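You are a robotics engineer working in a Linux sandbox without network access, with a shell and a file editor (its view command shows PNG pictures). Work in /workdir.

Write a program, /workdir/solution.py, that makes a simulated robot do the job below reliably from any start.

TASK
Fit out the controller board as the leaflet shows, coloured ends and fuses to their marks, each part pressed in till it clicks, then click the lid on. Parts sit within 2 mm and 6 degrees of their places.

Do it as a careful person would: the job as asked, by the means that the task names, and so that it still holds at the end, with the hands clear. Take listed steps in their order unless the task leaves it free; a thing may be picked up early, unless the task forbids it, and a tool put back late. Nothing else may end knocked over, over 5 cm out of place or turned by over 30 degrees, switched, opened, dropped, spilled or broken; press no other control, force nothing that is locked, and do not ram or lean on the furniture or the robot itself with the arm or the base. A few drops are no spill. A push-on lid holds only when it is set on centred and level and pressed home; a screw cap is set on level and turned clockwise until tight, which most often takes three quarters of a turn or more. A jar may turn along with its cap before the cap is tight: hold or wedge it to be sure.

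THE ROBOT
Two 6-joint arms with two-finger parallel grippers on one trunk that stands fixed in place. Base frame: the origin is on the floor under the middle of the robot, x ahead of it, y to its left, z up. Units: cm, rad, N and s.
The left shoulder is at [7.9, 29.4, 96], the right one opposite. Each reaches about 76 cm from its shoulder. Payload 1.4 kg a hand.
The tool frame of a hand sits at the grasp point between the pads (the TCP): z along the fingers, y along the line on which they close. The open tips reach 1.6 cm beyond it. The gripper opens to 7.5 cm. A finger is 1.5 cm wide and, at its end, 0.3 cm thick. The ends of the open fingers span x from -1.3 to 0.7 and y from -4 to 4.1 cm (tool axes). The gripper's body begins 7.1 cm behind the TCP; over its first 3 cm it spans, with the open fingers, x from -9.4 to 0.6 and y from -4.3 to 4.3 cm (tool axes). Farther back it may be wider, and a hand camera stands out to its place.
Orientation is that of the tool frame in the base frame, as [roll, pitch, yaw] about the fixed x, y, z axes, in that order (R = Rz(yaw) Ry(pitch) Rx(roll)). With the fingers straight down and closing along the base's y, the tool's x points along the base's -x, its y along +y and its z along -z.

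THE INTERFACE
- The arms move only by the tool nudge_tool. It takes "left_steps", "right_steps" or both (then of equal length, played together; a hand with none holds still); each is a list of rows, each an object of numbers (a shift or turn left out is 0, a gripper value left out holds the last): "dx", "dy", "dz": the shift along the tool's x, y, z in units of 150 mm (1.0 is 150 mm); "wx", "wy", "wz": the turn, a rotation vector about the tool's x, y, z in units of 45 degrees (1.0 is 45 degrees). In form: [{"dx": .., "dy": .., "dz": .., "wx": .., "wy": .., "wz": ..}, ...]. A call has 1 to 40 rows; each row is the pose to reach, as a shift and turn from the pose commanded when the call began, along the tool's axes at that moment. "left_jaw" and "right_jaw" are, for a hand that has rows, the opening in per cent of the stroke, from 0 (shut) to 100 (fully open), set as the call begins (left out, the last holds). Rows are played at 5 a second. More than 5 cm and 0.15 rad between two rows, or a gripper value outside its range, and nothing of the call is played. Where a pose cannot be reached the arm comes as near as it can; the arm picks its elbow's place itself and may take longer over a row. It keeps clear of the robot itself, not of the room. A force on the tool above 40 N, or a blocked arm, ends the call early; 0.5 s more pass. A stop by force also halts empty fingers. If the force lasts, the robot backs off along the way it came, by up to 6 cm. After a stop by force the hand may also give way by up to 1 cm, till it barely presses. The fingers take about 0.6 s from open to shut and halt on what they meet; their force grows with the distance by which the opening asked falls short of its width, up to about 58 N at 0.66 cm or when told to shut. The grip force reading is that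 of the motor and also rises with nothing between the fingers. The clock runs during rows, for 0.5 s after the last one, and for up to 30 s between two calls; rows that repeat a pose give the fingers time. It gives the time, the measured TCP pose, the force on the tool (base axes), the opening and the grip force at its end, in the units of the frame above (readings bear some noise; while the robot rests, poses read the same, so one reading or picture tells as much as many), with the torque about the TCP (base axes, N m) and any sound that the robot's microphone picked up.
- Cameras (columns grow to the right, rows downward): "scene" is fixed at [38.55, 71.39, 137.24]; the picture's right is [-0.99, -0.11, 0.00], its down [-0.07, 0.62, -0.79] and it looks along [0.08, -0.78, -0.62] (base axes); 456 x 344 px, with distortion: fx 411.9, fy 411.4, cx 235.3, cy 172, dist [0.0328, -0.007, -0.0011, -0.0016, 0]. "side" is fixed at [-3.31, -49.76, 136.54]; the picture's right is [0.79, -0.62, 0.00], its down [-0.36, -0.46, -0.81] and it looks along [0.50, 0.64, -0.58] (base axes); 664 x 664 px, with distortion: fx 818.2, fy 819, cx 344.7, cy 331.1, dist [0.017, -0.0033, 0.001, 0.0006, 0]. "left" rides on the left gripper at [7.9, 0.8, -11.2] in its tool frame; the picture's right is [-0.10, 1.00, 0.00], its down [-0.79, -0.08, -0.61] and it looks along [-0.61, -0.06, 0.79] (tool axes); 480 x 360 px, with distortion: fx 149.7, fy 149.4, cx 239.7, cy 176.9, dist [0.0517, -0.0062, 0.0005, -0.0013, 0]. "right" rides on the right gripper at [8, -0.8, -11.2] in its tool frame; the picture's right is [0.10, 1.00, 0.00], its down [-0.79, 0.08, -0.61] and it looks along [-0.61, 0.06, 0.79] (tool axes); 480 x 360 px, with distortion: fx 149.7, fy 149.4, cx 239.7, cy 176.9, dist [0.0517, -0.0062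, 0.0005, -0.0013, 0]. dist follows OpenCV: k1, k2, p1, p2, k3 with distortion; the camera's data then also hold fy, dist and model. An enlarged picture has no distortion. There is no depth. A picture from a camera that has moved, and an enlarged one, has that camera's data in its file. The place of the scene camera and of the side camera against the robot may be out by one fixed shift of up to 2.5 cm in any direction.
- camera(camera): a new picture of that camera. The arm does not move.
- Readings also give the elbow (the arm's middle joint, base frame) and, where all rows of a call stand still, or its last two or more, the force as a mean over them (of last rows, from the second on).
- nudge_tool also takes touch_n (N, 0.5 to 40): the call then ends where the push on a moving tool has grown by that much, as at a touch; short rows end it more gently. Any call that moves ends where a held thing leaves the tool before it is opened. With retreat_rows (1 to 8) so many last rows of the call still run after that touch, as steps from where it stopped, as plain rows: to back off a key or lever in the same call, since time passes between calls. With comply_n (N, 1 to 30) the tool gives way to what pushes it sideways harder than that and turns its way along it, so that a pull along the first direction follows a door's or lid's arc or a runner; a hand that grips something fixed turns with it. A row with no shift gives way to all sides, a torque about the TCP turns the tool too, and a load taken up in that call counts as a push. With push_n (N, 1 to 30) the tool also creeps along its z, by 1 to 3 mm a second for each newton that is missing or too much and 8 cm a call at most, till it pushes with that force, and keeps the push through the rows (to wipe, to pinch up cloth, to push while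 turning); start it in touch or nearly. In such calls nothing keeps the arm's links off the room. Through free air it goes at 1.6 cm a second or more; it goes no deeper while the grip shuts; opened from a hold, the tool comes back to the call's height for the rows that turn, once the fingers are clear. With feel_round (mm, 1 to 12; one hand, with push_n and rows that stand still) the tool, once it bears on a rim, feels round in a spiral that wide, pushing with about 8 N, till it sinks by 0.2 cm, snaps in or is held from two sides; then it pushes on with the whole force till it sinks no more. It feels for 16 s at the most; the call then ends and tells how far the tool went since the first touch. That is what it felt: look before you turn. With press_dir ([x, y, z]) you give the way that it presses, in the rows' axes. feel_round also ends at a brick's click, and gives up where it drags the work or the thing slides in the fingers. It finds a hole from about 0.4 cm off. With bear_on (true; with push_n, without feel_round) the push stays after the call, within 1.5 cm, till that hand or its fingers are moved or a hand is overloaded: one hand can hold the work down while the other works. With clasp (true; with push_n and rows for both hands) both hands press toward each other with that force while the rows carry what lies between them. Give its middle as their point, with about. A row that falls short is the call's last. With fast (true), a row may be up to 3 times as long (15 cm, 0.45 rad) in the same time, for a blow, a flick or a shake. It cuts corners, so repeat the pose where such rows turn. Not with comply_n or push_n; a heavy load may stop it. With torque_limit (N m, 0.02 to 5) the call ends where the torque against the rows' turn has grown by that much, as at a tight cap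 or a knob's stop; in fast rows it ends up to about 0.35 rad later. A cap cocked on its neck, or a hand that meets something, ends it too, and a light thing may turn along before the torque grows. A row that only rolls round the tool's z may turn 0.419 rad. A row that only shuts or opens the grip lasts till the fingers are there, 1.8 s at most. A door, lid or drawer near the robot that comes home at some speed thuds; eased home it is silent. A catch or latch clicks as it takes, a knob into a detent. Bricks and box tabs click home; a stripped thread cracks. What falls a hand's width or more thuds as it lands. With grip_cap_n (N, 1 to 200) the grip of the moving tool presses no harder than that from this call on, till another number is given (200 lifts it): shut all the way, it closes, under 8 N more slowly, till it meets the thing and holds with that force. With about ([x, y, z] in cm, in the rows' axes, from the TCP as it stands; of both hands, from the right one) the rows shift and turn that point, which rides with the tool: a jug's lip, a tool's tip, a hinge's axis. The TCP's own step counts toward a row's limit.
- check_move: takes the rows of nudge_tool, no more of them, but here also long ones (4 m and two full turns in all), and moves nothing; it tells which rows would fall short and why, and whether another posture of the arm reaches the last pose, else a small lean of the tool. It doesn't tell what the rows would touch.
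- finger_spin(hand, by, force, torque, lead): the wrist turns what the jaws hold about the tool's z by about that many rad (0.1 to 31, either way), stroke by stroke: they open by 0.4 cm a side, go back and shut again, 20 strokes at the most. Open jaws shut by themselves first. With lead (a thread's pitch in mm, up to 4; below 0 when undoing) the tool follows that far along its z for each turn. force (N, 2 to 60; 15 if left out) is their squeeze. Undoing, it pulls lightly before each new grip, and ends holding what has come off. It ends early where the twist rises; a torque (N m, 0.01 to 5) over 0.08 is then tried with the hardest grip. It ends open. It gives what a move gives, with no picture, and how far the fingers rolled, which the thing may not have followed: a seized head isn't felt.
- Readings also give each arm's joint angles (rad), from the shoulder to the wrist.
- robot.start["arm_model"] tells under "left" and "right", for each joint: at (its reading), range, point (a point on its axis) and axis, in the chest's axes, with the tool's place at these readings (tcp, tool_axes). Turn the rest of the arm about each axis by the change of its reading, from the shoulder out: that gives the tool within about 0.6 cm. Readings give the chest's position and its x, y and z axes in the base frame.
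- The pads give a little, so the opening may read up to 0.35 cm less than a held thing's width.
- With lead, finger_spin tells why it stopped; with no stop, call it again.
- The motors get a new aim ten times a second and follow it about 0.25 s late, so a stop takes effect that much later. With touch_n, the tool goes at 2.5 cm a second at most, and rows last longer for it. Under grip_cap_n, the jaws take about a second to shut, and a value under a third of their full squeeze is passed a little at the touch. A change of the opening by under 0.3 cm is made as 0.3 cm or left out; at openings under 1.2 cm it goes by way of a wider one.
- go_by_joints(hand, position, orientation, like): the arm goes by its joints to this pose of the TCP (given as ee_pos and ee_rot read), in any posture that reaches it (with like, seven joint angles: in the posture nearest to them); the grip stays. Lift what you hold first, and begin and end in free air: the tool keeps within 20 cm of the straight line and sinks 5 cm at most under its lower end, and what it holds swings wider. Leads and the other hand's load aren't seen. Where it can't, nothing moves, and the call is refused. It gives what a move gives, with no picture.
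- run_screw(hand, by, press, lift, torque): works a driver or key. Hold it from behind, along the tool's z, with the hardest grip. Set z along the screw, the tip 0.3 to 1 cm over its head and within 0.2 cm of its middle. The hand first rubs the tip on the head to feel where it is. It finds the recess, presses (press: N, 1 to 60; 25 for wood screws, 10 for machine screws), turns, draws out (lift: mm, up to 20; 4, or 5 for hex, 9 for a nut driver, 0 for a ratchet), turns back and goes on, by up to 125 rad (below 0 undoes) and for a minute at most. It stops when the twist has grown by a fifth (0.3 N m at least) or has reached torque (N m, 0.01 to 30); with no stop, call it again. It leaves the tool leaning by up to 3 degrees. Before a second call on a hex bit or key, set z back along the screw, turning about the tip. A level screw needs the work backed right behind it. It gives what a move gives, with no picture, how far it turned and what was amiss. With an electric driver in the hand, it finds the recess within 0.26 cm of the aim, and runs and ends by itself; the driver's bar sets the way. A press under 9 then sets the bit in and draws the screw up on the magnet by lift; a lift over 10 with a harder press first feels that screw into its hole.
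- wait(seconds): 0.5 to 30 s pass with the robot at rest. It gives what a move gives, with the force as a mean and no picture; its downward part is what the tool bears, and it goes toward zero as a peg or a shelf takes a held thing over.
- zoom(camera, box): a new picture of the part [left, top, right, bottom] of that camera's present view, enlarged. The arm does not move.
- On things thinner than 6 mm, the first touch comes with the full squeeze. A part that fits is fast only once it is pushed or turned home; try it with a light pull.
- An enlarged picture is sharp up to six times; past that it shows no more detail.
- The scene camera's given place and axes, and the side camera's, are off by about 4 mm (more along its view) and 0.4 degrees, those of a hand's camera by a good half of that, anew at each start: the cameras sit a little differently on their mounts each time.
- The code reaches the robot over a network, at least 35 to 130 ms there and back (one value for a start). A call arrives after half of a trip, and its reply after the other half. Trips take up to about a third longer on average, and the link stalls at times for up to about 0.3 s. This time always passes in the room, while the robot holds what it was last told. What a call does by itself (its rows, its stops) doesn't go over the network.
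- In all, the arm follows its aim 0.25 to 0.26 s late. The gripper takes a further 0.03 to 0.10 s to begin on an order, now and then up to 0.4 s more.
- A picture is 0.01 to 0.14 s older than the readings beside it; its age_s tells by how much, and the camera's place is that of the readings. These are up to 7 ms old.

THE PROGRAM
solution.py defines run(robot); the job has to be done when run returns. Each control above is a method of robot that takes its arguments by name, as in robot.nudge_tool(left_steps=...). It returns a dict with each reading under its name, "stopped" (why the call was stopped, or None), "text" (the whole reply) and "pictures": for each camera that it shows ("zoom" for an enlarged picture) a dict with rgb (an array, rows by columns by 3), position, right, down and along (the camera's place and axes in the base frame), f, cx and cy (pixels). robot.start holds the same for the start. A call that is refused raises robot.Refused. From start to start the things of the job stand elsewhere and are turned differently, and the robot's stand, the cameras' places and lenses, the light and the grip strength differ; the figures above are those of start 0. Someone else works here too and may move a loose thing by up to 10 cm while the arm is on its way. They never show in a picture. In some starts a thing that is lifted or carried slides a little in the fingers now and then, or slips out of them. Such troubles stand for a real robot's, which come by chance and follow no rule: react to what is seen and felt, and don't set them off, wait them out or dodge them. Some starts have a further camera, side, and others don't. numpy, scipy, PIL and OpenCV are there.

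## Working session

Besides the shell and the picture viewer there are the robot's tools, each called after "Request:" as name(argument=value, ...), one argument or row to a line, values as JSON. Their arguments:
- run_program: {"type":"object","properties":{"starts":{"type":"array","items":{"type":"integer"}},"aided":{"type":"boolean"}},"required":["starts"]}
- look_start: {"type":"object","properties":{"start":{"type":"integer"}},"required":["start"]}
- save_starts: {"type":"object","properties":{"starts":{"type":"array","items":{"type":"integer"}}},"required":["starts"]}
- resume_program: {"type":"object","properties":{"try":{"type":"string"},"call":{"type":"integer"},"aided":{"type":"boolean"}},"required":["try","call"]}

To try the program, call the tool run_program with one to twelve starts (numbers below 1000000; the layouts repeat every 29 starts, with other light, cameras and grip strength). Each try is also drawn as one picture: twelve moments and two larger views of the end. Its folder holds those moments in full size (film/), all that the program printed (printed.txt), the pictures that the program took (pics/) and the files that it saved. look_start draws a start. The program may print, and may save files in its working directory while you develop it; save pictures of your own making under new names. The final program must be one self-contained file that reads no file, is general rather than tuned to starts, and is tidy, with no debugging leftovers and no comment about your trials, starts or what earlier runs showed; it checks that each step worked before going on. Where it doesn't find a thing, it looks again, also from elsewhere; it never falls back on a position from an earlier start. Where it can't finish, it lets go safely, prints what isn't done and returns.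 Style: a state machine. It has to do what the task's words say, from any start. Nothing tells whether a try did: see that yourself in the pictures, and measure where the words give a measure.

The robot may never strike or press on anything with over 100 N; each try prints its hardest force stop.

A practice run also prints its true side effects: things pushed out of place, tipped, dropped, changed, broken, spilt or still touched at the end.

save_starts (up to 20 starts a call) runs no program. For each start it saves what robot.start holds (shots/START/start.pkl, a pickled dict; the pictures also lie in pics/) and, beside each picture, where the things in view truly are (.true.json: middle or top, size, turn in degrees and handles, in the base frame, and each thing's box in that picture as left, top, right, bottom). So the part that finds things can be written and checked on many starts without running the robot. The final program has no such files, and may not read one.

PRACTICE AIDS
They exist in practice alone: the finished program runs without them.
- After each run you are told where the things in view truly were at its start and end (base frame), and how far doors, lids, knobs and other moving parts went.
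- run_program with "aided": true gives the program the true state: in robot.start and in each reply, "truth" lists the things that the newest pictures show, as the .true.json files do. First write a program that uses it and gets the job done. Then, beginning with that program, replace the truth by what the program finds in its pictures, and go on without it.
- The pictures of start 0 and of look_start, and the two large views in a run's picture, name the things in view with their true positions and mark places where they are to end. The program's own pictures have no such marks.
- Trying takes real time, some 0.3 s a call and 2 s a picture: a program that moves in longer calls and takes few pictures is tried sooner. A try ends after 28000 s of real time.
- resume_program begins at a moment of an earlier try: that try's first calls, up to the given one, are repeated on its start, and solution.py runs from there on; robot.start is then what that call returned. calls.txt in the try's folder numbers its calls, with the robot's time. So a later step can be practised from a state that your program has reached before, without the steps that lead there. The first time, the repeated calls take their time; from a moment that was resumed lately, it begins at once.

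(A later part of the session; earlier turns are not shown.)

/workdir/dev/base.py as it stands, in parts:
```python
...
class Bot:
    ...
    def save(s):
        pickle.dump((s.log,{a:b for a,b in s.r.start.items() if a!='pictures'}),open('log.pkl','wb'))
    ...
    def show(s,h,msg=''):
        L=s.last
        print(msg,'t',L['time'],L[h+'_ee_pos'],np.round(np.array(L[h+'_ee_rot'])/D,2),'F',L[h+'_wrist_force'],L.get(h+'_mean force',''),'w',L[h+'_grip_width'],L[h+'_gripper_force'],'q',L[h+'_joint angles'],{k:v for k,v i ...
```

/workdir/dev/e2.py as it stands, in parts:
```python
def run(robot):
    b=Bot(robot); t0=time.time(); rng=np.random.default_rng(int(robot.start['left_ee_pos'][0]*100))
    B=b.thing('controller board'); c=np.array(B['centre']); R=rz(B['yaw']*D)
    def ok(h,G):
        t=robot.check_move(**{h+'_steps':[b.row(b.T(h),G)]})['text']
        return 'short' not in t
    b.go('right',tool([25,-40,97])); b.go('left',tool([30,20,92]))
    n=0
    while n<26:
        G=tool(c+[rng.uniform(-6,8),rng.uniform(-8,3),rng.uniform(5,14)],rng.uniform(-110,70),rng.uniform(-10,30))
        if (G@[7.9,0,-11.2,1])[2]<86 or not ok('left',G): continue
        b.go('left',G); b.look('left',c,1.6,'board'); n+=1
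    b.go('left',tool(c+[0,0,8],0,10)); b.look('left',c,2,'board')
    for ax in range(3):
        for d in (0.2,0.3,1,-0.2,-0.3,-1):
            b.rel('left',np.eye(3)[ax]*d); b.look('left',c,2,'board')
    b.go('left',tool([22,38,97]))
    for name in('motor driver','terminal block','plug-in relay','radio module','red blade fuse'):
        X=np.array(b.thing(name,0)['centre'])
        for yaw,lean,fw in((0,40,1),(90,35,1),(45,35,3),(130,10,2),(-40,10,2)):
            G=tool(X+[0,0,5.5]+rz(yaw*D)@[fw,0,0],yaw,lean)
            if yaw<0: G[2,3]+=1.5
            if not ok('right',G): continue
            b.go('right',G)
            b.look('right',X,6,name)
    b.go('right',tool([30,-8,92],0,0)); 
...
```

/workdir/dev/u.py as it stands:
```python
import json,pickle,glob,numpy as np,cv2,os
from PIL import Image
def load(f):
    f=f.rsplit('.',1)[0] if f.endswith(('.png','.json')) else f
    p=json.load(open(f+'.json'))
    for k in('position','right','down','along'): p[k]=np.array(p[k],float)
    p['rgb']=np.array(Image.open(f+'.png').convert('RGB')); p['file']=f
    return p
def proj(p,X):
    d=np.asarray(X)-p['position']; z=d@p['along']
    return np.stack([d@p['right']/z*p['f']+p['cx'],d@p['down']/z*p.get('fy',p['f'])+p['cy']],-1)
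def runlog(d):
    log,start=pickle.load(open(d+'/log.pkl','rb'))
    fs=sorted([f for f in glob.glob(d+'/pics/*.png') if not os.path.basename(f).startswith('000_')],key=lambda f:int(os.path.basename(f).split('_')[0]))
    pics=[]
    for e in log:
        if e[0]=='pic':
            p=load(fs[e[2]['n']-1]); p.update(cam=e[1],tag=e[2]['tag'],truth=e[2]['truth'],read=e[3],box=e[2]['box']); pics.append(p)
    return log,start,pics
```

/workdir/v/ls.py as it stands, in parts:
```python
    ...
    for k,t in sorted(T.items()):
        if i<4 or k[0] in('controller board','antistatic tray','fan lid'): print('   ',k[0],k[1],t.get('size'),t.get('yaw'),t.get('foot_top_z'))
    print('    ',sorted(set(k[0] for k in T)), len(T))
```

View /workdir/v/c.png

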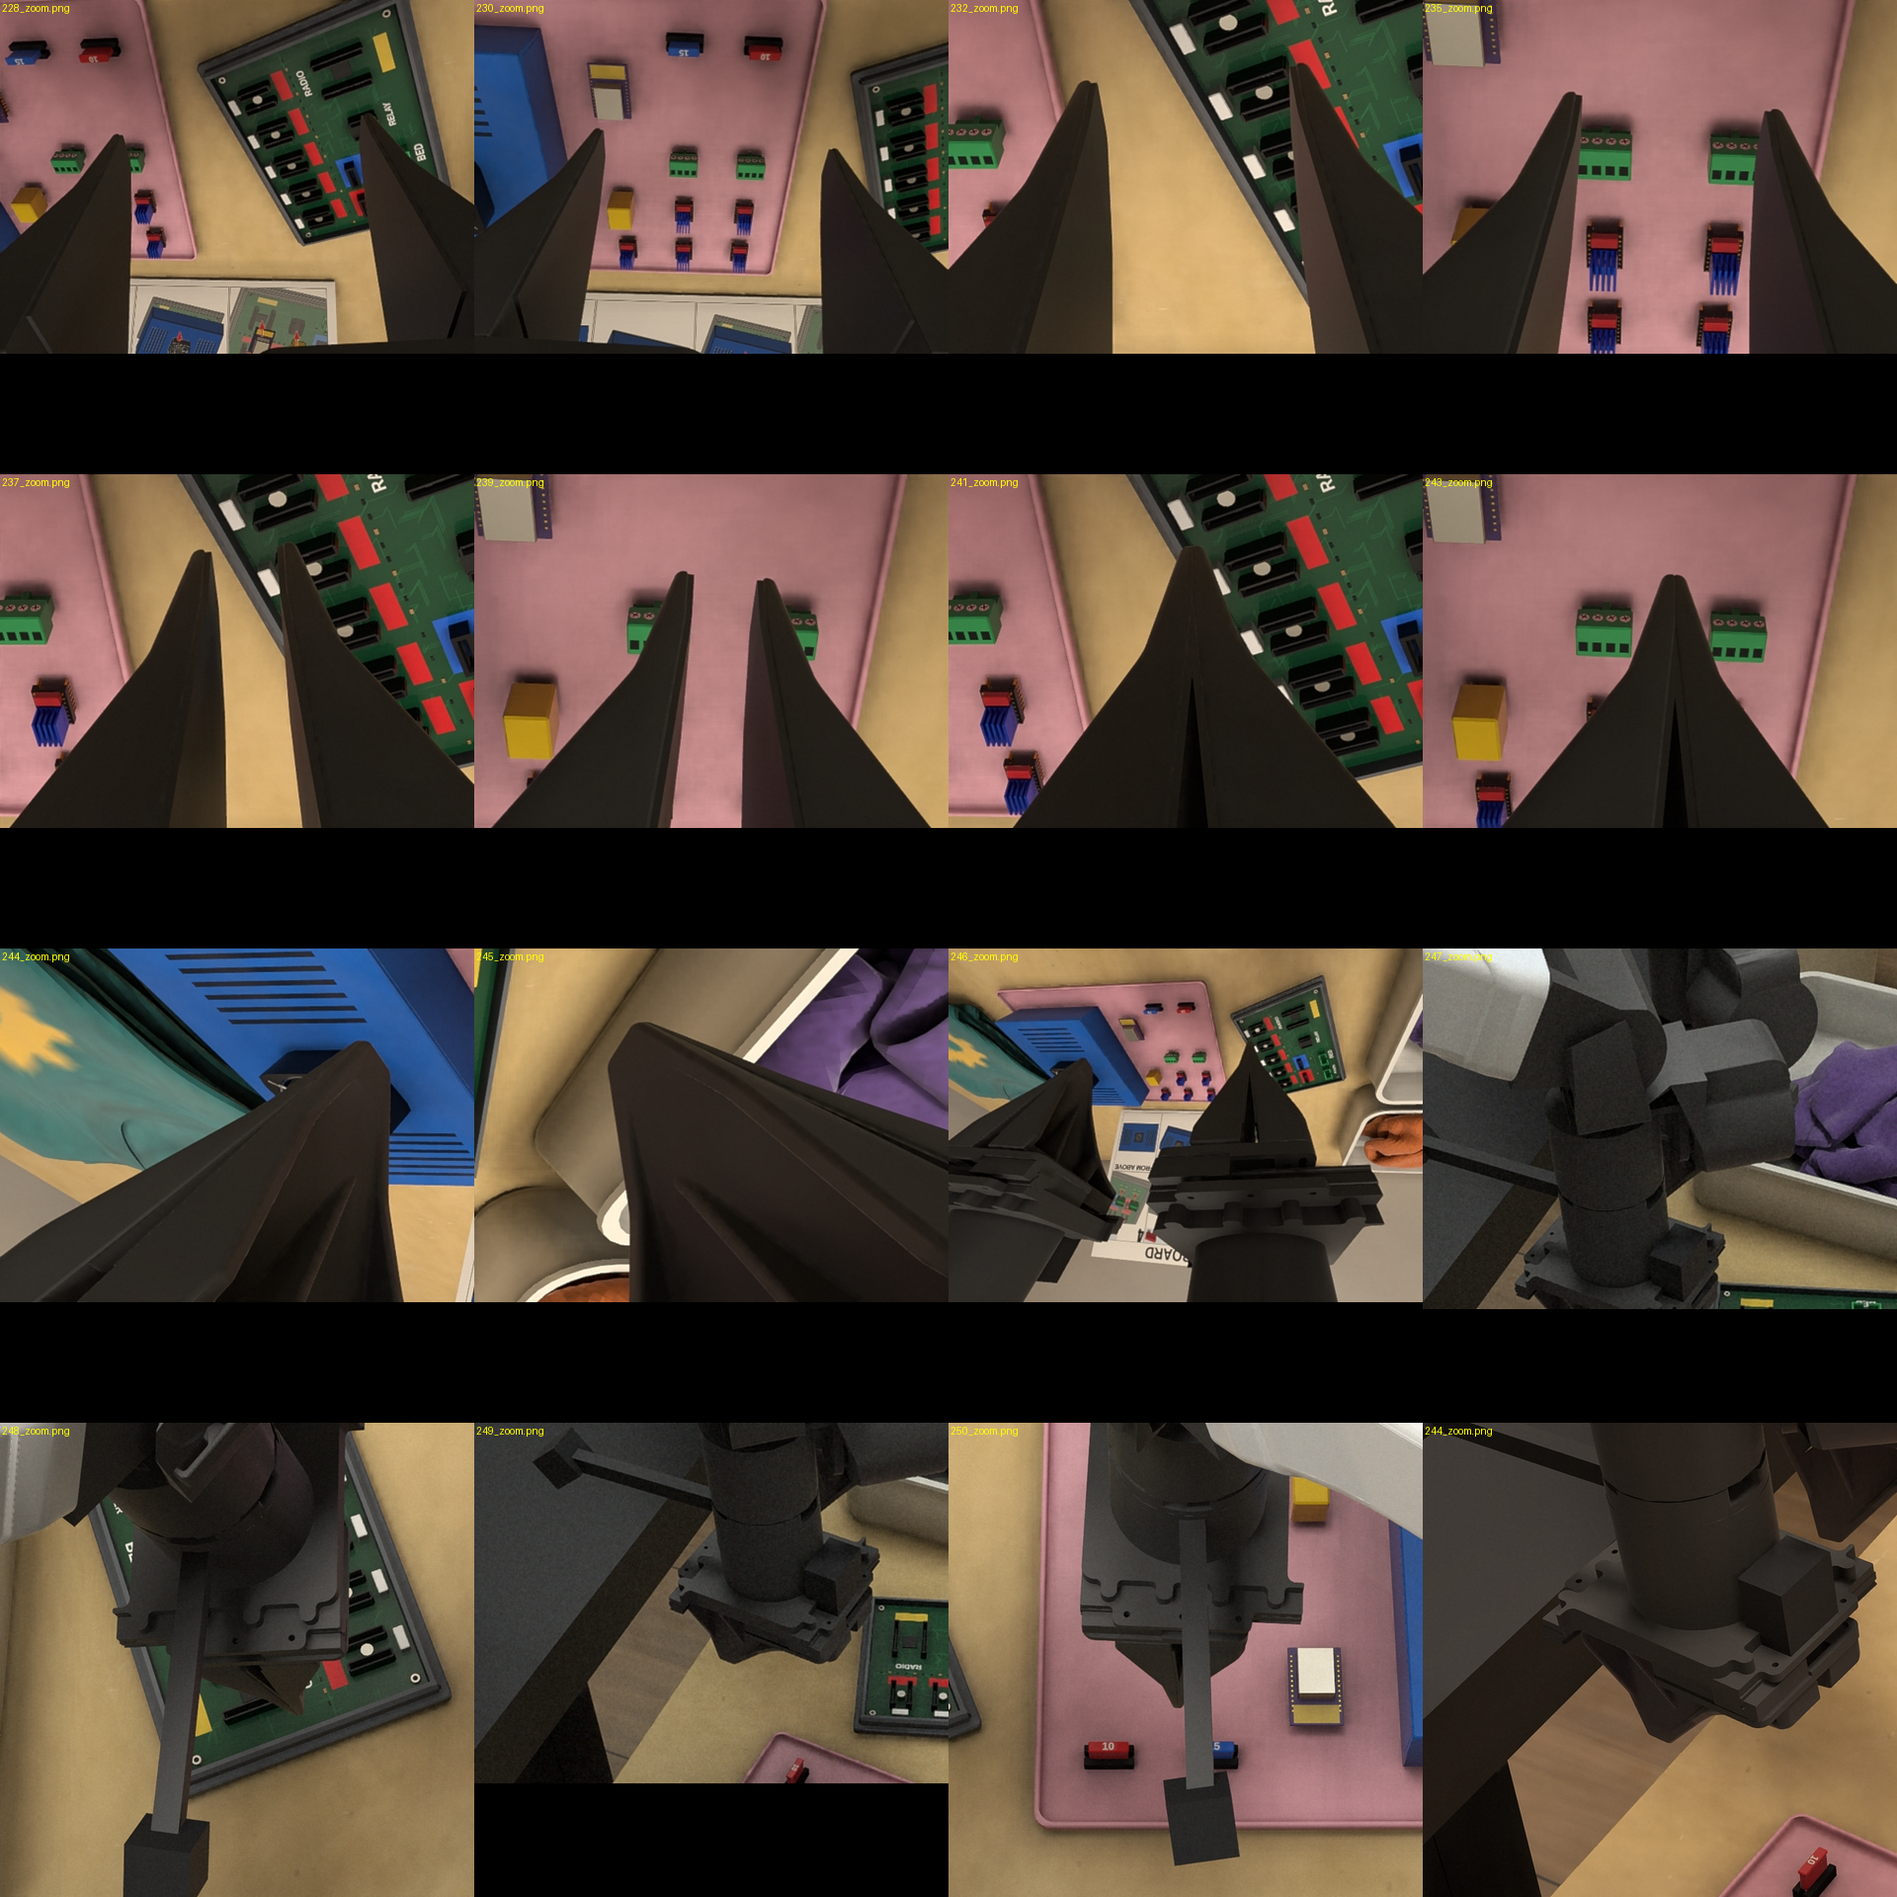

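```bash
mkdir -p /workdir/src; cd /workdir; cat > src/a_geom.py <<'E'
"""Fit out the controller board: drivers, fuses, terminal blocks, relay, radio, then the lid.

Lengths are in cm and angles in rad.  A pose is a 4 x 4 matrix; a twist is a shift
followed by a rotation vector.
"""
import itertools

import cv2
import numpy as np
from scipy.spatial.transform import Rotation

DEG = np.pi / 180
inv = np.linalg.inv
norm = np.linalg.norm


# ----------------------------------------------------------------------------- geometry

def rotation(vector):
    return cv2.Rodrigues(np.array(vector, float))[0]


def rotation_vector(matrix):
    return Rotation.from_matrix(matrix[:3, :3]).as_rotvec()


def pose(turn=None, place=(0, 0, 0)):
    T = np.eye(4)
    if turn is not None:
        T[:3, :3] = turn
    T[:3, 3] = place
    return T


def shift(x=0.0, y=0.0, z=0.0):
    return pose(None, (x, y, z))


def spin(x=0.0, y=0.0, z=0.0):
    return pose(rotation((x, y, z)))


def twisted(twist):
    return pose(rotation(twist[3:]), twist[:3])


def twist_of(T):
    return np.r_[T[:3, 3], rotation_vector(T)]


def apply(T, points):
    return np.asarray(points, float) @ T[:3, :3].T + T[:3, 3]


def yaw_of(T):
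    return np.arctan2(T[1, 0] - T[0, 1], T[0, 0] + T[1, 1])


def tilt_of(T):
    return np.arccos(np.clip(T[2, 2], -1, 1))


def wrap(angle):
    return (angle + np.pi) % (2 * np.pi) - np.pi


def flat_pose(x, y, z, yaw):
    return pose(rotation((0, 0, yaw)), (x, y, z))


def between(A, B, part):
    """The pose that part of the straight way from A to B."""
    turn = rotation(part * rotation_vector(B[:3, :3] @ A[:3, :3].T))
    return pose(turn @ A[:3, :3], A[:3, 3] + part * (B[:3, 3] - A[:3, 3]))


def weights(place, turn_deg):
    """Information matrix of a twist from its standard deviations."""
    spread = np.r_[np.broadcast_to(place, 3), np.broadcast_to(turn_deg, 3) * DEG]
    return np.diag(spread ** -2.0)


E
cat > src/c_vision.py <<'E'
# ----------------------------------------------------------------------------- vision

def tone(rgb):
    """Two hue coordinates that shade hardly changes, and the brightness, all logarithmic."""
    c = np.log(np.asarray(rgb, np.float32) + 14)
    r, g, b = c[..., 0], c[..., 1], c[..., 2]
    return np.stack([(r - g) * 0.707, (2 * b - r - g) * 0.408, c.max(-1)], -1)


PAINT_TONES = tone([PAINTS[name] for name in PAINT_NAMES])


def likeness(seen, paint):
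    """How well tones suit a paint (index), 0 to 1, allowing for glare and shade."""
    want = PAINT_TONES[paint]
    hue = want[..., :2]
    strength = (hue ** 2).sum(-1)
    gain = np.clip((seen[..., :2] * hue).sum(-1) / (strength + 1e-4), 0.6, 1.7)
    off = ((seen[..., :2] - gain[..., None] * hue) ** 2).sum(-1) / (0.13 ** 2 + 0.02 * strength)
    light = seen[..., 2] - want[..., 2]
    off = off + ((light - np.clip(light, -0.9, 0.55)) / 0.3) ** 2
    return np.exp(-0.5 * off)


class View:
    """An undistorted picture.  Its pose is the best belief of where the camera stood."""

    def __init__(self, picture, camera_pose=None):
        self.rgb = picture["rgb"].astype(np.float32)
        self.f, self.centre = picture["f"], np.array([picture["cx"], picture["cy"]])
        self.size = np.array(self.rgb.shape[1::-1])
        if "dist" in picture:
            lens = np.array([[self.f, 0, self.centre[0]], [0, picture["fy"], self.centre[1]], [0, 0, 1]])
            ideal = lens.copy()
            ideal[1, 1] = self.f
            self.rgb = cv2.undistort(self.rgb, lens, np.array(picture["dist"], float), None, ideal)
        self.pose = picture_pose(picture) if camera_pose is None else camera_pose

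    def project(self, points):
        """Pixels of points given in the camera's axes."""
        return points[..., :2] / np.maximum(points[..., 2:], 0.05) * self.f + self.centre

    def sample(self, pixels):
        flat = pixels.reshape(len(pixels), -1, 2).astype(np.float32)
        out = cv2.remap(self.rgb, flat, None, cv2.INTER_LINEAR, borderMode=cv2.BORDER_REPLICATE)
        return out.reshape(*pixels.shape[:-1], 3)

    def inside(self, pixels, margin=0):
        return ((pixels >= margin) & (pixels <= self.size - 1 - margin)).all(-1)


def picture_pose(picture):
    u, _, vt = np.linalg.svd(np.c_[picture["right"], picture["down"], picture["along"]])
    return pose(u @ vt, picture["position"])


def cast(view, bodies, pixels):
    """What the pixels see of bodies, (shape, pose in the camera's axes): body, face and paint."""
    rays = np.c_[(pixels - view.centre) / view.f, np.ones(len(pixels))]
    nearest = np.zeros(len(pixels))
    body, face = np.full((2, len(pixels)), -1)
    paint = np.full(len(pixels), UNKNOWN)
    u, v = pixels.T
    for number, (shape, T) in enumerate(bodies):
        corners = apply(T, shape.corners)
        outline = view.project(corners)
        low, high = outline.min(1), outline.max(1)
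        normals = shape.normals @ T[:3, :3].T
        offsets = shape.offsets + normals @ T[:3, 3]
        shown = (high > pixels.min(0)).all(1) & (low < pixels.max(0)).all(1)
        shown &= (corners[..., 2].max(1) > 0) & (offsets < 0).any(1)
        for s in np.flatnonzero(shown):
            at = np.flatnonzero((u >= low[s, 0]) & (u <= high[s, 0]) & (v >= low[s, 1]) & (v <= high[s, 1]))
            if not len(at):
                continue
            closeness = rays[at] @ (normals[s] / (offsets[s, :, None] + 1e-12)).T
            front = np.flatnonzero(offsets[s] < 0)
            enter = closeness[:, front].min(1)
            hit = (enter >= closeness[:, offsets[s] >= 0].max(1, initial=0)) & (enter > nearest[at])
            at, side = at[hit], front[closeness[hit][:, front].argmin(1)]
            nearest[at], body[at], face[at], paint[at] = enter[hit], number, 6 * s + side, shape.paints[s]
    return body, face, paint


class Edges:
    """Points on those edges of a shape that a view should show."""

    def __init__(self, view, shape, T, others=(), spacing=5.0):
        corners = apply(T, shape.corners)
        facing = shape.offsets + (shape.normals @ T[:3, :3].T) @ T[:3, 3] < 0
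        ends = corners[:, EDGE_CORNERS]
        pixels = view.project(ends)
        length = norm(pixels[:, :, 1] - pixels[:, :, 0], axis=-1)
        usable = facing[:, EDGE_FACES].any(-1) & shape.tracked & (ends[..., 2].min(-1) > 1) & (length > 5)
        solid, edge = np.nonzero(usable)
        counts = np.clip(length[usable] / spacing, 1, 40).astype(int)
        part = np.concatenate([(np.arange(n) + 0.7) / (n + 0.4) for n in counts] + [[]])
        solid, edge = np.repeat(solid, counts), np.repeat(edge, counts)
        along = (pixels[solid, edge, 1] - pixels[solid, edge, 0]) / length[solid, edge, None]
        across = along[:, ::-1] * (1, -1)
        points = shape.edge_points(solid, edge, part)
        at = view.project(apply(T, points))
        keep = np.flatnonzero(view.inside(at, 4))
        paint = np.zeros((0, 4), int)
        if len(keep):
            probes = at[keep, None] + across[keep, None] * np.array([-2.4, -0.4, 0.4, 2.4])[:, None]
            body, face, paint = (a.reshape(-1, 4) for a in cast(view, [(shape, T), *others], probes.reshape(-1, 2)))
            look = paint * 6 + face % 6
            own = ((body == 0) & (face // 6 == solid[keep, None]))[:, 1:3].any(1)
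            good = own & (paint[:, 0] == paint[:, 1]) & (paint[:, 2] == paint[:, 3])
            crease = (look[:, 0] == look[:, 1]) & (look[:, 2] == look[:, 3]) & (look[:, 1] != look[:, 2])
            good &= (paint[:, 1] != paint[:, 2]) | (crease & shape.creased[solid[keep]])
            good &= ~np.isin(paint, DARK).all(1)
            keep, paint = keep[good], paint[good]
        self.solid, self.edge, self.part = solid[keep], edge[keep], part[keep]
        self.points, self.at, self.along, self.across = points[keep], at[keep], along[keep], across[keep]
        self.paints = paint[:, 1:3]

    def search(self, view, reach):
        """Colour steps within reach (px) across each point: their offsets and how well they suit."""
        steps = np.arange(-reach - 4, reach + 5)
        grid = (self.at[:, None, None] + self.across[:, None, None] * steps[:, None, None]
                + self.along[:, None, None] * np.array([-1.5, -0.5, 0.5, 1.5])[:, None])
        strip = view.sample(grid).mean(2)
        strip = (strip[:, :-2] + 2 * strip[:, 1:-1] + strip[:, 2:]) / 4
        slope = norm(strip[:, 3:-1] - strip[:, 1:-3], axis=-1)
        before, here, after = slope[:, :-2], slope[:, 1:-1], slope[:, 2:]
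        peak = (here > before) & (here >= after)
        offsets = steps[4:-4] + np.where(peak, 0.5 * (before - after) / (before - 2 * here + after - 1e-6), 0)
        one, two = tone(strip[:, 1:-5]), tone(strip[:, 5:-1])
        first, second = self.paints[:, :1], self.paints[:, 1:]
        suits = (np.where(first == UNKNOWN, 1 - 0.9 * likeness(one, second), likeness(one, first))
                 * np.where(second == UNKNOWN, 1 - 0.9 * likeness(two, first), likeness(two, second)))
        change = (two - one) * (1, 1, 0.6)
        contrast = norm(change, axis=-1) + 1e-6
        wanted = (PAINT_TONES[second] - PAINT_TONES[first]) * (1, 1, 0.6)
        sense = (change * wanted).sum(-1) / (contrast * (norm(wanted, axis=-1) + 1e-6))
        known = (first != second) & (first != UNKNOWN) & (second != UNKNOWN)
        suits = np.where(known, np.clip(sense, 0, 1) ** 2 * (0.15 + 0.85 * np.sqrt(suits)), 0.7 * suits)
        return offsets, peak * suits * contrast ** 2 / (contrast ** 2 + 0.15 ** 2) * here ** 2 / (here ** 2 + 6.0 ** 2)

    def offsets_at(self, view, T):
        """How far across its edge each point has moved at pose T, and the rates of that per twist."""
        seen = apply(T, self.points)
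        moved = ((view.project(seen) - self.at) * self.across).sum(1)
        rate = np.c_[self.across, -(self.across * seen[:, :2]).sum(1) / seen[:, 2]] * view.f / seen[:, 2:]
        rate = rate @ T[:3, :3]
        return moved, np.c_[rate, np.cross(self.points, rate)]


class Fit:
    """A shape's pose in a camera's axes, its information matrix, and the share of edges found."""

    def __init__(self, T, information=np.zeros((6, 6)), share=0.0, count=0):
        self.T, self.information, self.share, self.count = T, information, share, count


def slide(view, shape, T, others, reach, spacing):
    """Move a shape across the picture, by up to reach (px), to where most of its edges show."""
    edges = Edges(view, shape, T, others, spacing)
    if len(edges.at) < 8:
        return T
    blur = 1.0 + reach / 25
    span = int(reach * 1.42) + 2
    merit = cv2.GaussianBlur(edges.search(view, span)[1].astype(np.float32), (0, 1), blur)
    line = np.arange(-reach, reach + 0.1, blur)
    moves = np.stack(np.meshgrid(line, line), -1).reshape(-1, 2)
    total = np.take_along_axis(merit, np.rint(edges.across @ moves.T).astype(int) + span, 1).sum(0)
    best = moves[np.argmax(total * (1 - 0.1 * (moves ** 2).sum(1) / reach ** 2))]
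    depth = np.median(apply(T, edges.points)[:, 2])
    return shift(*(best * depth / view.f)) @ T


def fit(view, shape, guess, prior, others=(), reach=0.0, bands=(7.0, 3.0, 1.2), start=None):
    """Fit a shape to a view from a guess that has the information matrix prior.

    It is first sought within reach (cm); its edges are then drawn to the picture's within
    ever narrower bands (px).  others are bodies that hide it or lie behind it.
    """
    T = guess if start is None else start
    if reach:
        T = slide(view, shape, T, others, min(reach * view.f / norm(T[:3, 3]), 110), 1.5 * shape.spacing)
    for band in bands:
        edges = Edges(view, shape, T, others, shape.spacing)
        if len(edges.at) < 8:
            return Fit(guess)
        offsets, merit = edges.search(view, int(2.5 * band) + 1)
        for width in band * np.array([1, 1, 0.8, 0.65, 0.5, 0.5]):
            moved, rates = edges.offsets_at(view, T)
            gaps = offsets - moved[:, None]
            pull = merit * np.exp(-0.5 * (gaps / width) ** 2)
            total = pull.sum(1)
            gap = (pull * gaps).sum(1) / (total + 1e-9)
            trust = total / (total + 0.15) / (width ** 2 + 0.5)
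            information = rates.T @ (rates * trust[:, None])
            step = np.linalg.solve(information + prior, rates.T @ (trust * gap) - prior @ twist_of(inv(guess) @ T))
            T = T @ twisted(step)
    found = (merit * (abs(gaps) < 1.3)).max(1) > 0.12
    return Fit(T, information, found.mean(), found.sum())


E
cat > src/b_shapes0.py <<'E'
# ----------------------------------------------------------------------------- shapes

PAINTS = {
    "unknown": (128, 128, 128), "black": (30, 28, 27), "finger": (36, 33, 30), "grey": (85, 83, 82),
    "white": (205, 195, 180), "metal": (140, 130, 120), "red": (160, 35, 35), "blue": (40, 80, 160),
    "fins": (22, 32, 105), "yellow": (185, 150, 45), "gold": (170, 140, 65), "pins": (115, 65, 35),
    "laminate": (35, 68, 38), "green": (45, 115, 58), "purple": (52, 38, 70), "pink": (180, 125, 130),
    "lid": (35, 80, 150), "wood": (185, 150, 95),
}
PAINT_NAMES = list(PAINTS)
UNKNOWN = PAINT_NAMES.index("unknown")
DARK = [PAINT_NAMES.index("black"), PAINT_NAMES.index("finger")]

CORNER_SIGNS = np.array(list(itertools.product((-1, 1), repeat=3)))
FACE_CORNERS = np.array([np.flatnonzero(CORNER_SIGNS[:, axis] == sign) for axis in range(3) for sign in (-1, 1)])
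EDGE_CORNERS = np.array([(a, b) for a in range(8) for b in range(a) if bin(a ^ b).count("1") == 1])
EDGE_FACES = np.array([[f for f in range(6) if set(edge) <= set(FACE_CORNERS[f])] for edge in EDGE_CORNERS])


def block(paint, x, y, width, depth, foot, top, edges="outline"):
    """An upright box.  edges tells which of them are followed: "all", "outline" or "none"."""
    size = np.array([width, depth, top - foot])
    return paint, (x, y, (foot + top) / 2) + CORNER_SIGNS * size / 2, edges


def mark(paint, x, y, width, depth, level):
    """A printed rectangle."""
    return block(paint, x, y, width, depth, level - 0.05, level + 0.002)


def walls(paint, x, y, width, depth, thick, foot, top, edges="outline"):
    return ([block(paint, x + s * (width - thick) / 2, y, thick, depth, foot, top, edges) for s in (-1, 1)]
            + [block(paint, x, y + s * (depth - thick) / 2, width - 2 * thick, thick, foot, top, edges) for s in (-1, 1)])


class Shape:
    """A rigid thing made of six-sided solids."""

    def __init__(self, solids, spacing=5.0):
        self.spacing = spacing
        self.paints = np.array([PAINT_NAMES.index(s[0]) for s in solids])
        self.corners = np.array([s[1] for s in solids], float)
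        self.tracked = np.array([[s[2] != "none"] for s in solids])
        self.creased = np.array([s[2] == "all" for s in solids])
        faces = self.corners[:, FACE_CORNERS]
        normals = np.cross(faces[:, :, 3] - faces[:, :, 0], faces[:, :, 2] - faces[:, :, 1])
        outward = faces.mean(2) - self.corners.mean(1)[:, None]
        self.normals = normals * (np.sign((normals * outward).sum(-1)) / norm(normals, axis=-1))[..., None]
        self.offsets = (self.normals * faces.mean(2)).sum(-1)
        self.low, self.high = self.corners.min((0, 1)), self.corners.max((0, 1))

    def edge_points(self, solid, edge, part):
        ends = self.corners[solid[:, None], EDGE_CORNERS[edge]]
        return ends[:, 0] + part[:, None] * (ends[:, 1] - ends[:, 0])


E
cat > dev/pm.py <<'E'
import sys; sys.path.insert(0,'/workdir/dev')
from u import *
exec(''.join(open(f'/workdir/src/{n}.py').read() for n in('a_geom','b_shapes0','c_vision')))
from types import SimpleNamespace as NS
PAR={}
PAR['board']=dict(fl=0.5,W=19.8,Dp=13.8,ww=19.0,wd=13.0,wt=0.3,wh=1.6,pcb=0.9,pitch=3.2,ry=2.0,rw=2.2,rd=0.8,f1=-6.4,f2=-2.8,fmy=-0.38,fmw=3.0,fmd=2.15,yx=6.0,yy=-4.8,yw=2.6,yd=0.8,
 dy=3.8,dr=0.635,drw=0.48,drl=2.3,drh=0.85,fy=-0.2,fw=2.2,fd=0.8,fh=0.8,ty=-4.0,tw=2.4,td=1.2,tt=0.2,th=0.8,tg=0.35,rx=1.4,rly=-2.2,rlw=1.65,rld=1.95,rlh=0.7,ay=-2.0,ar=1.143,al=3.4,ah=0.85,cy=5.55,cw=1.2,cd=0.5,ch=0.6)
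def board(p):
    z=p.pcb
    S=[block('grey',0,0,p.W,p.Dp,0,p.fl),*walls('grey',0,0,p.ww,p.wd,p.wt,p.fl-.1,p.wh),block('laminate',0,0,p.ww-.2,p.wd-.2,0.1,z,'none')]
    for i in range(-2,3):
        x=i*p.pitch
        S+=[mark('red',x,p.ry,p.rw,p.rd,z),block('metal',x,p.cy,p.cw-.01,p.cd-.01,z,z+p.ch-.01,'none'),block('white',x,p.cy,p.cw,p.cd,z+p.ch-.01,z+p.ch),block('metal',x,p.dy,.55,.55,z,z+.6,'none')]+[block('black',x+s*p.dr,p.dy,p.drw,p.drl,z,z+p.drh) for s in(-1,1)]
    for x,c in((p.f1,'red'),(p.f2,'blue')):
        S+=[mark(c,x,p.fmy,p.fmw,p.fmd,z),block('black',x,p.fy,p.fw,p.fd,z,z+p.fh),*walls('green',x,p.ty,p.tw,p.td,p.tt,z-.1,z+p.th)]
    S+=[mark('yellow',p.yx,p.yy,p.yw,p.yd,z),block('black',p.rx,p.rly,p.rlw,p.rld,z,z+p.rlh),block('black',p.yx,p.ay,1.2,1.2,z,z+.12)]+[block('black',p.yx+s*p.ar,p.ay,p.drw,p.al,z,z+p.ah) for s in(-1,1)]
    return Shape(S,7)
PAR['driver']=dict(W=1.52,L=2.03,z0=.85,z1=1.0,hz=.6,hw=.25,sw=.9,sl=1.2,sy=.25,top=2.4,ft=.09,sb=1.3,rw=1.05,rl=.48,ry=-.72,rz=1.35,pw=.064,px=.635)
def driver(p):
    S=[block('black',0,0,p.W,p.L,p.z0,p.z1),block('red',0,p.ry,p.rw,p.rl,p.z1,p.rz),block('fins',0,p.sy,p.sw-.002,p.sl-.002,p.z1,p.sb)]
    S+=[block('fins',i*(p.sw-p.ft)/4,p.sy,p.ft,p.sl,p.z1,p.top) for i in range(-2,3)]
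    for s in(-1,1):
        S+=[block('black',s*p.px,0,p.hw,p.L-.002,p.hz,p.z0)]+[block('pins',s*p.px,(i-3.5)*.254,p.pw,p.pw,0,p.hz) for i in range(8)]
    return Shape(S,4)
PAR['terminal']=dict(W=2.1,L=1.3,y=0,z0=.8,top=2.1,pw=1.95,pl=.8,py=0,sq=.32,sqd=.36,sy=.2,sp=.5,rw=.25,ry=-.65)
def terminal(p):
    S=[block('green',0,p.y,p.W,p.L,p.z0,p.top),block('green',0,p.py,p.pw,p.pl,0,p.z0),block('green',0,p.ry/2,p.rw,-p.ry,0,p.z0)]+[mark('black',(i-1.5)*p.sp,p.sy,p.sq,p.sqd,p.top) for i in range(4)]
    return Shape(S,4)
PAR['relay']=dict(W=1.8,L=2.3,z0=.7,top=2.8,c=.08,bx=.6,by=.5,bw=.5)
def relay(p):
    b=block('yellow',0,0,p.W,p.L,p.top-p.c,p.top); b[1][1::2,:2]-=CORNER_SIGNS[1::2,:2]*p.c
    S=[block('yellow',0,0,p.W,p.L,p.z0,p.top-p.c),b]+[block('metal',s*p.bx,t*p.by,.08,p.bw,0,p.z0,'none') for s in(-1,1) for t in(-1,1)]
    return Shape(S,4)
PAR['radio']=dict(W=2.6,L=4.0,z0=.85,z1=1.0,hz=.6,hl=3.05,hy=0,px=1.143,sw=1.7,sl=2.4,sy=.5,top=1.8,gw=2.3,gl=.95,gy=-1.4,pw=.064)
def radio(p):
    S=[block('purple',0,0,p.W,p.L,p.z0,p.z1),block('metal',0,p.sy,p.sw,p.sl,p.z1,p.top,'all'),mark('gold',0,p.gy,p.gw,p.gl,p.z1)]
    for s in(-1,1):
        S+=[block('black',s*p.px,p.hy,.25,p.hl,p.hz,p.z0)]+[block('pins',s*p.px,p.hy+(i-5.5)*.254,p.pw,p.pw,0,p.hz) for i in range(12)]
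    return Shape(S,4)
PAR['fuse']=dict(W=1.9,L=.5,top=1.9,cz=1.7,bw=1.8,bl=.4,z0=.65,hw=2.4,hy=.32,hd=.4,hz=.6,hz0=-0.05)
def fuse(p,c='red'):
    S=[block(c,0,0,p.W,p.L,p.cz,p.top),block(c,0,0,p.bw,p.bl,p.z0,p.cz)]+[block('black',0,s*p.hy,p.hw,p.hd,p.hz0,p.hz) for s in(-1,1)]
    return Shape(S,4)
PAR['lid']=dict(W=19.7,L=13.7,top=4.3,fw=4.0,fz=6.2,v0=4.0,vp=.8,vw=.3,vl=8.)
def lid(p):
    S=[block('lid',0,0,p.W,p.L,0,p.top,'all'),block('black',0,0,p.fw,p.fw,p.top,p.fz)]+[mark('black',s*(p.v0+i*p.vp),0,p.vw,p.vl,p.top) for s in(-1,1) for i in range(6)]
    return Shape(S,7)
import os
if os.path.exists('/workdir/dev/par.json'):
    for k,v in json.load(open('/workdir/dev/par.json')).items(): PAR[k].update({a:b for a,b in v.items() if a in PAR[k]})
def make(n,**k): return globals()[n](NS(**{**PAR[n],**k}))
TN={'board':'controller board','driver':'motor driver','terminal':'terminal block','relay':'plug-in relay','radio':'radio module','fuse':'red blade fuse','lid':'fan lid'}
def tpose(t): return flat_pose(*t['centre'][:2],t['foot_top_z'][0],t['yaw']*DEG)
def draw(view,items,k=2,crop=False,size=None):
    im=cv2.resize(np.clip(view.rgb,0,255).astype(np.uint8),None,fx=k,fy=k,interpolation=cv2.INTER_CUBIC); A=[]
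    for shape,T,others in items:
        e=Edges(view,shape,T,others,shape.spacing)
        if not len(e.at): continue
        o,m=e.search(view,3); ok=(m*(abs(o)<1.3)).max(1)>.12; A.append(e.at)
        for a,g in zip(e.at,ok): cv2.circle(im,tuple(int(x*16) for x in (a+.5)*k-.5),16,(0,255,255) if g else (255,0,255),-1,cv2.LINE_AA,4)
    if crop and A:
        A=np.concatenate(A)*k; c=(A.min(0)+A.max(0))/2; r=int((A.max(0)-A.min(0)).max()*.6)
        im=cv2.getRectSubPix(im,(2*r,2*r),tuple(map(float,c)))
    if size: im=cv2.resize(im,(size,im.shape[0]*size//im.shape[1]),interpolation=cv2.INTER_AREA)
    return im
def sheet(ims,cols,f='/workdir/v/a.png',labels=None):
    h=max(i.shape[0] for i in ims); w=max(i.shape[1] for i in ims)
    W=np.zeros((h*((len(ims)+cols-1)//cols),w*cols,3),np.uint8)
    for n,i in enumerate(ims):
        W[n//cols*h:n//cols*h+i.shape[0],n%cols*w:n%cols*w+i.shape[1]]=i
        if labels: cv2.putText(W,str(labels[n]),(n%cols*w+3,n//cols*h+14),0,.5,(255,255,0),1,cv2.LINE_AA)
    Image.fromarray(W).save(f)
E
cat > v/t.py <<'E'
import sys,time; sys.path.insert(0,'dev')
from pm import *
np.set_printoptions(precision=2,suppress=True,linewidth=150)
S=make('board'); out=[]; ims=[]
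for d in ['004_start12','005_start26','005_start3','005_start6']:
    log,start,pics=runlog('runs/'+d); B=tpose([t for t in start['truth'] if t['name']==TN['board']][0]); sh=[]
    for p in pics:
        if p['tag']!='board': continue
        v=View(p); g=inv(v.pose)@B; t0=time.time()
        F=fit(v,S,g,weights(3,8),reach=3,bands=(10,7,5,3,1.2))
        sh.append(F.share); out.append((p['file'],F.T,F.share,d))
        if len(sh)<4: print(p['cam'],round(F.share,2),F.count,twist_of(inv(g)@F.T)/[1,1,1,DEG,DEG,DEG],round(time.time()-t0,2))
        if len(sh) in(2,7,9): ims.append(draw(v,[(S,F.T,())],size=640)[:480])
    print(d,np.array(sh))
pickle.dump(out,open('dev/fits_board.pkl','wb')); sheet(ims[:9],3)
E
python3 v/t.py
```

```text
side 0.65 594 [ 0.26  0.38  1.41 -0.68  0.8   0.6 ] 0.24
side 0.68 584 [ 0.3   0.31  1.56 -0.59  0.37  0.45] 0.27
side 0.63 579 [0.25 0.42 1.29 0.33 0.27 0.34] 0.27
004_start12 [0.65 0.68 0.63 0.73 0.81 0.76 0.62 0.6  0.77 0.77 0.65 0.69]
left 0.82 359 [ 0.15 -2.55 -0.98 -5.68 -4.69 -0.23] 0.09
left 0.05 22 [ 0.05  1.41  0.61 -1.68 16.36  3.23] 0.09
left 0.78 331 [-0.75 -0.83  1.39 -4.94 -2.79  0.3 ] 0.09
005_start26 [0.82 0.05 0.78 0.63 0.8  0.82 0.9  0.7  0.72 0.8  0.81 0.86 0.72 0.81 0.72 0.82 0.78 0.71 0.33 0.81 0.71 0.73 0.79 0.32 0.82 0.71 0.81 0.8  0.81
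 0.78 0.79 0.79 0.73 0.72 0.73 0.71 0.72 0.72 0.76 0.77 0.77 0.81 0.82 0.81 0.78]
left 0.81 271 [ 0.28 -0.47  0.11 -4.24 -3.13  1.06] 0.08
left 0.88 359 [ 0.16 -0.61 -0.22 -3.62 -0.49  0.69] 0.09
left 0.73 370 [ 0.14 -0.36  0.01 -2.92 -1.51  0.97] 0.1
005_start3 [0.81 0.88 0.73 0.85 0.27 0.68 0.68 0.72 0.73 0.83 0.83 0.73 0.71 0.66 0.78 0.8  0.75 0.82 0.69 0.67 0.73 0.88 0.86 0.78 0.75 0.8  0.71 0.71 0.69
 0.73 0.72 0.69 0.7  0.71 0.7  0.68 0.7  0.69 0.71 0.71 0.72 0.74 0.74 0.74 0.71]
left 0.78 307 [-0.77 -0.21 -0.54 -5.24  1.85 -3.31] 0.09
left 0.66 223 [-0.82 -0.13 -0.74 -6.    2.   -0.84] 0.08
left 0.74 326 [-0.45 -0.51 -0.64 -6.3  -0.8  -1.72] 0.1
005_start6 [0.78 0.66 0.74 0.83 0.71 0.76 0.73 0.72 0.38 0.7  0.81 0.68 0.76 0.85 0.73 0.79 0.77 0.77 0.71 0.77 0.9  0.73 0.84 0.78 0.81 0.71 0.76 0.74 0.75
 0.71 0.72 0.75 0.76 0.75 0.74 0.74 0.73 0.75 0.77 0.75 0.74 0.76 0.76 0.76 0.76]
```

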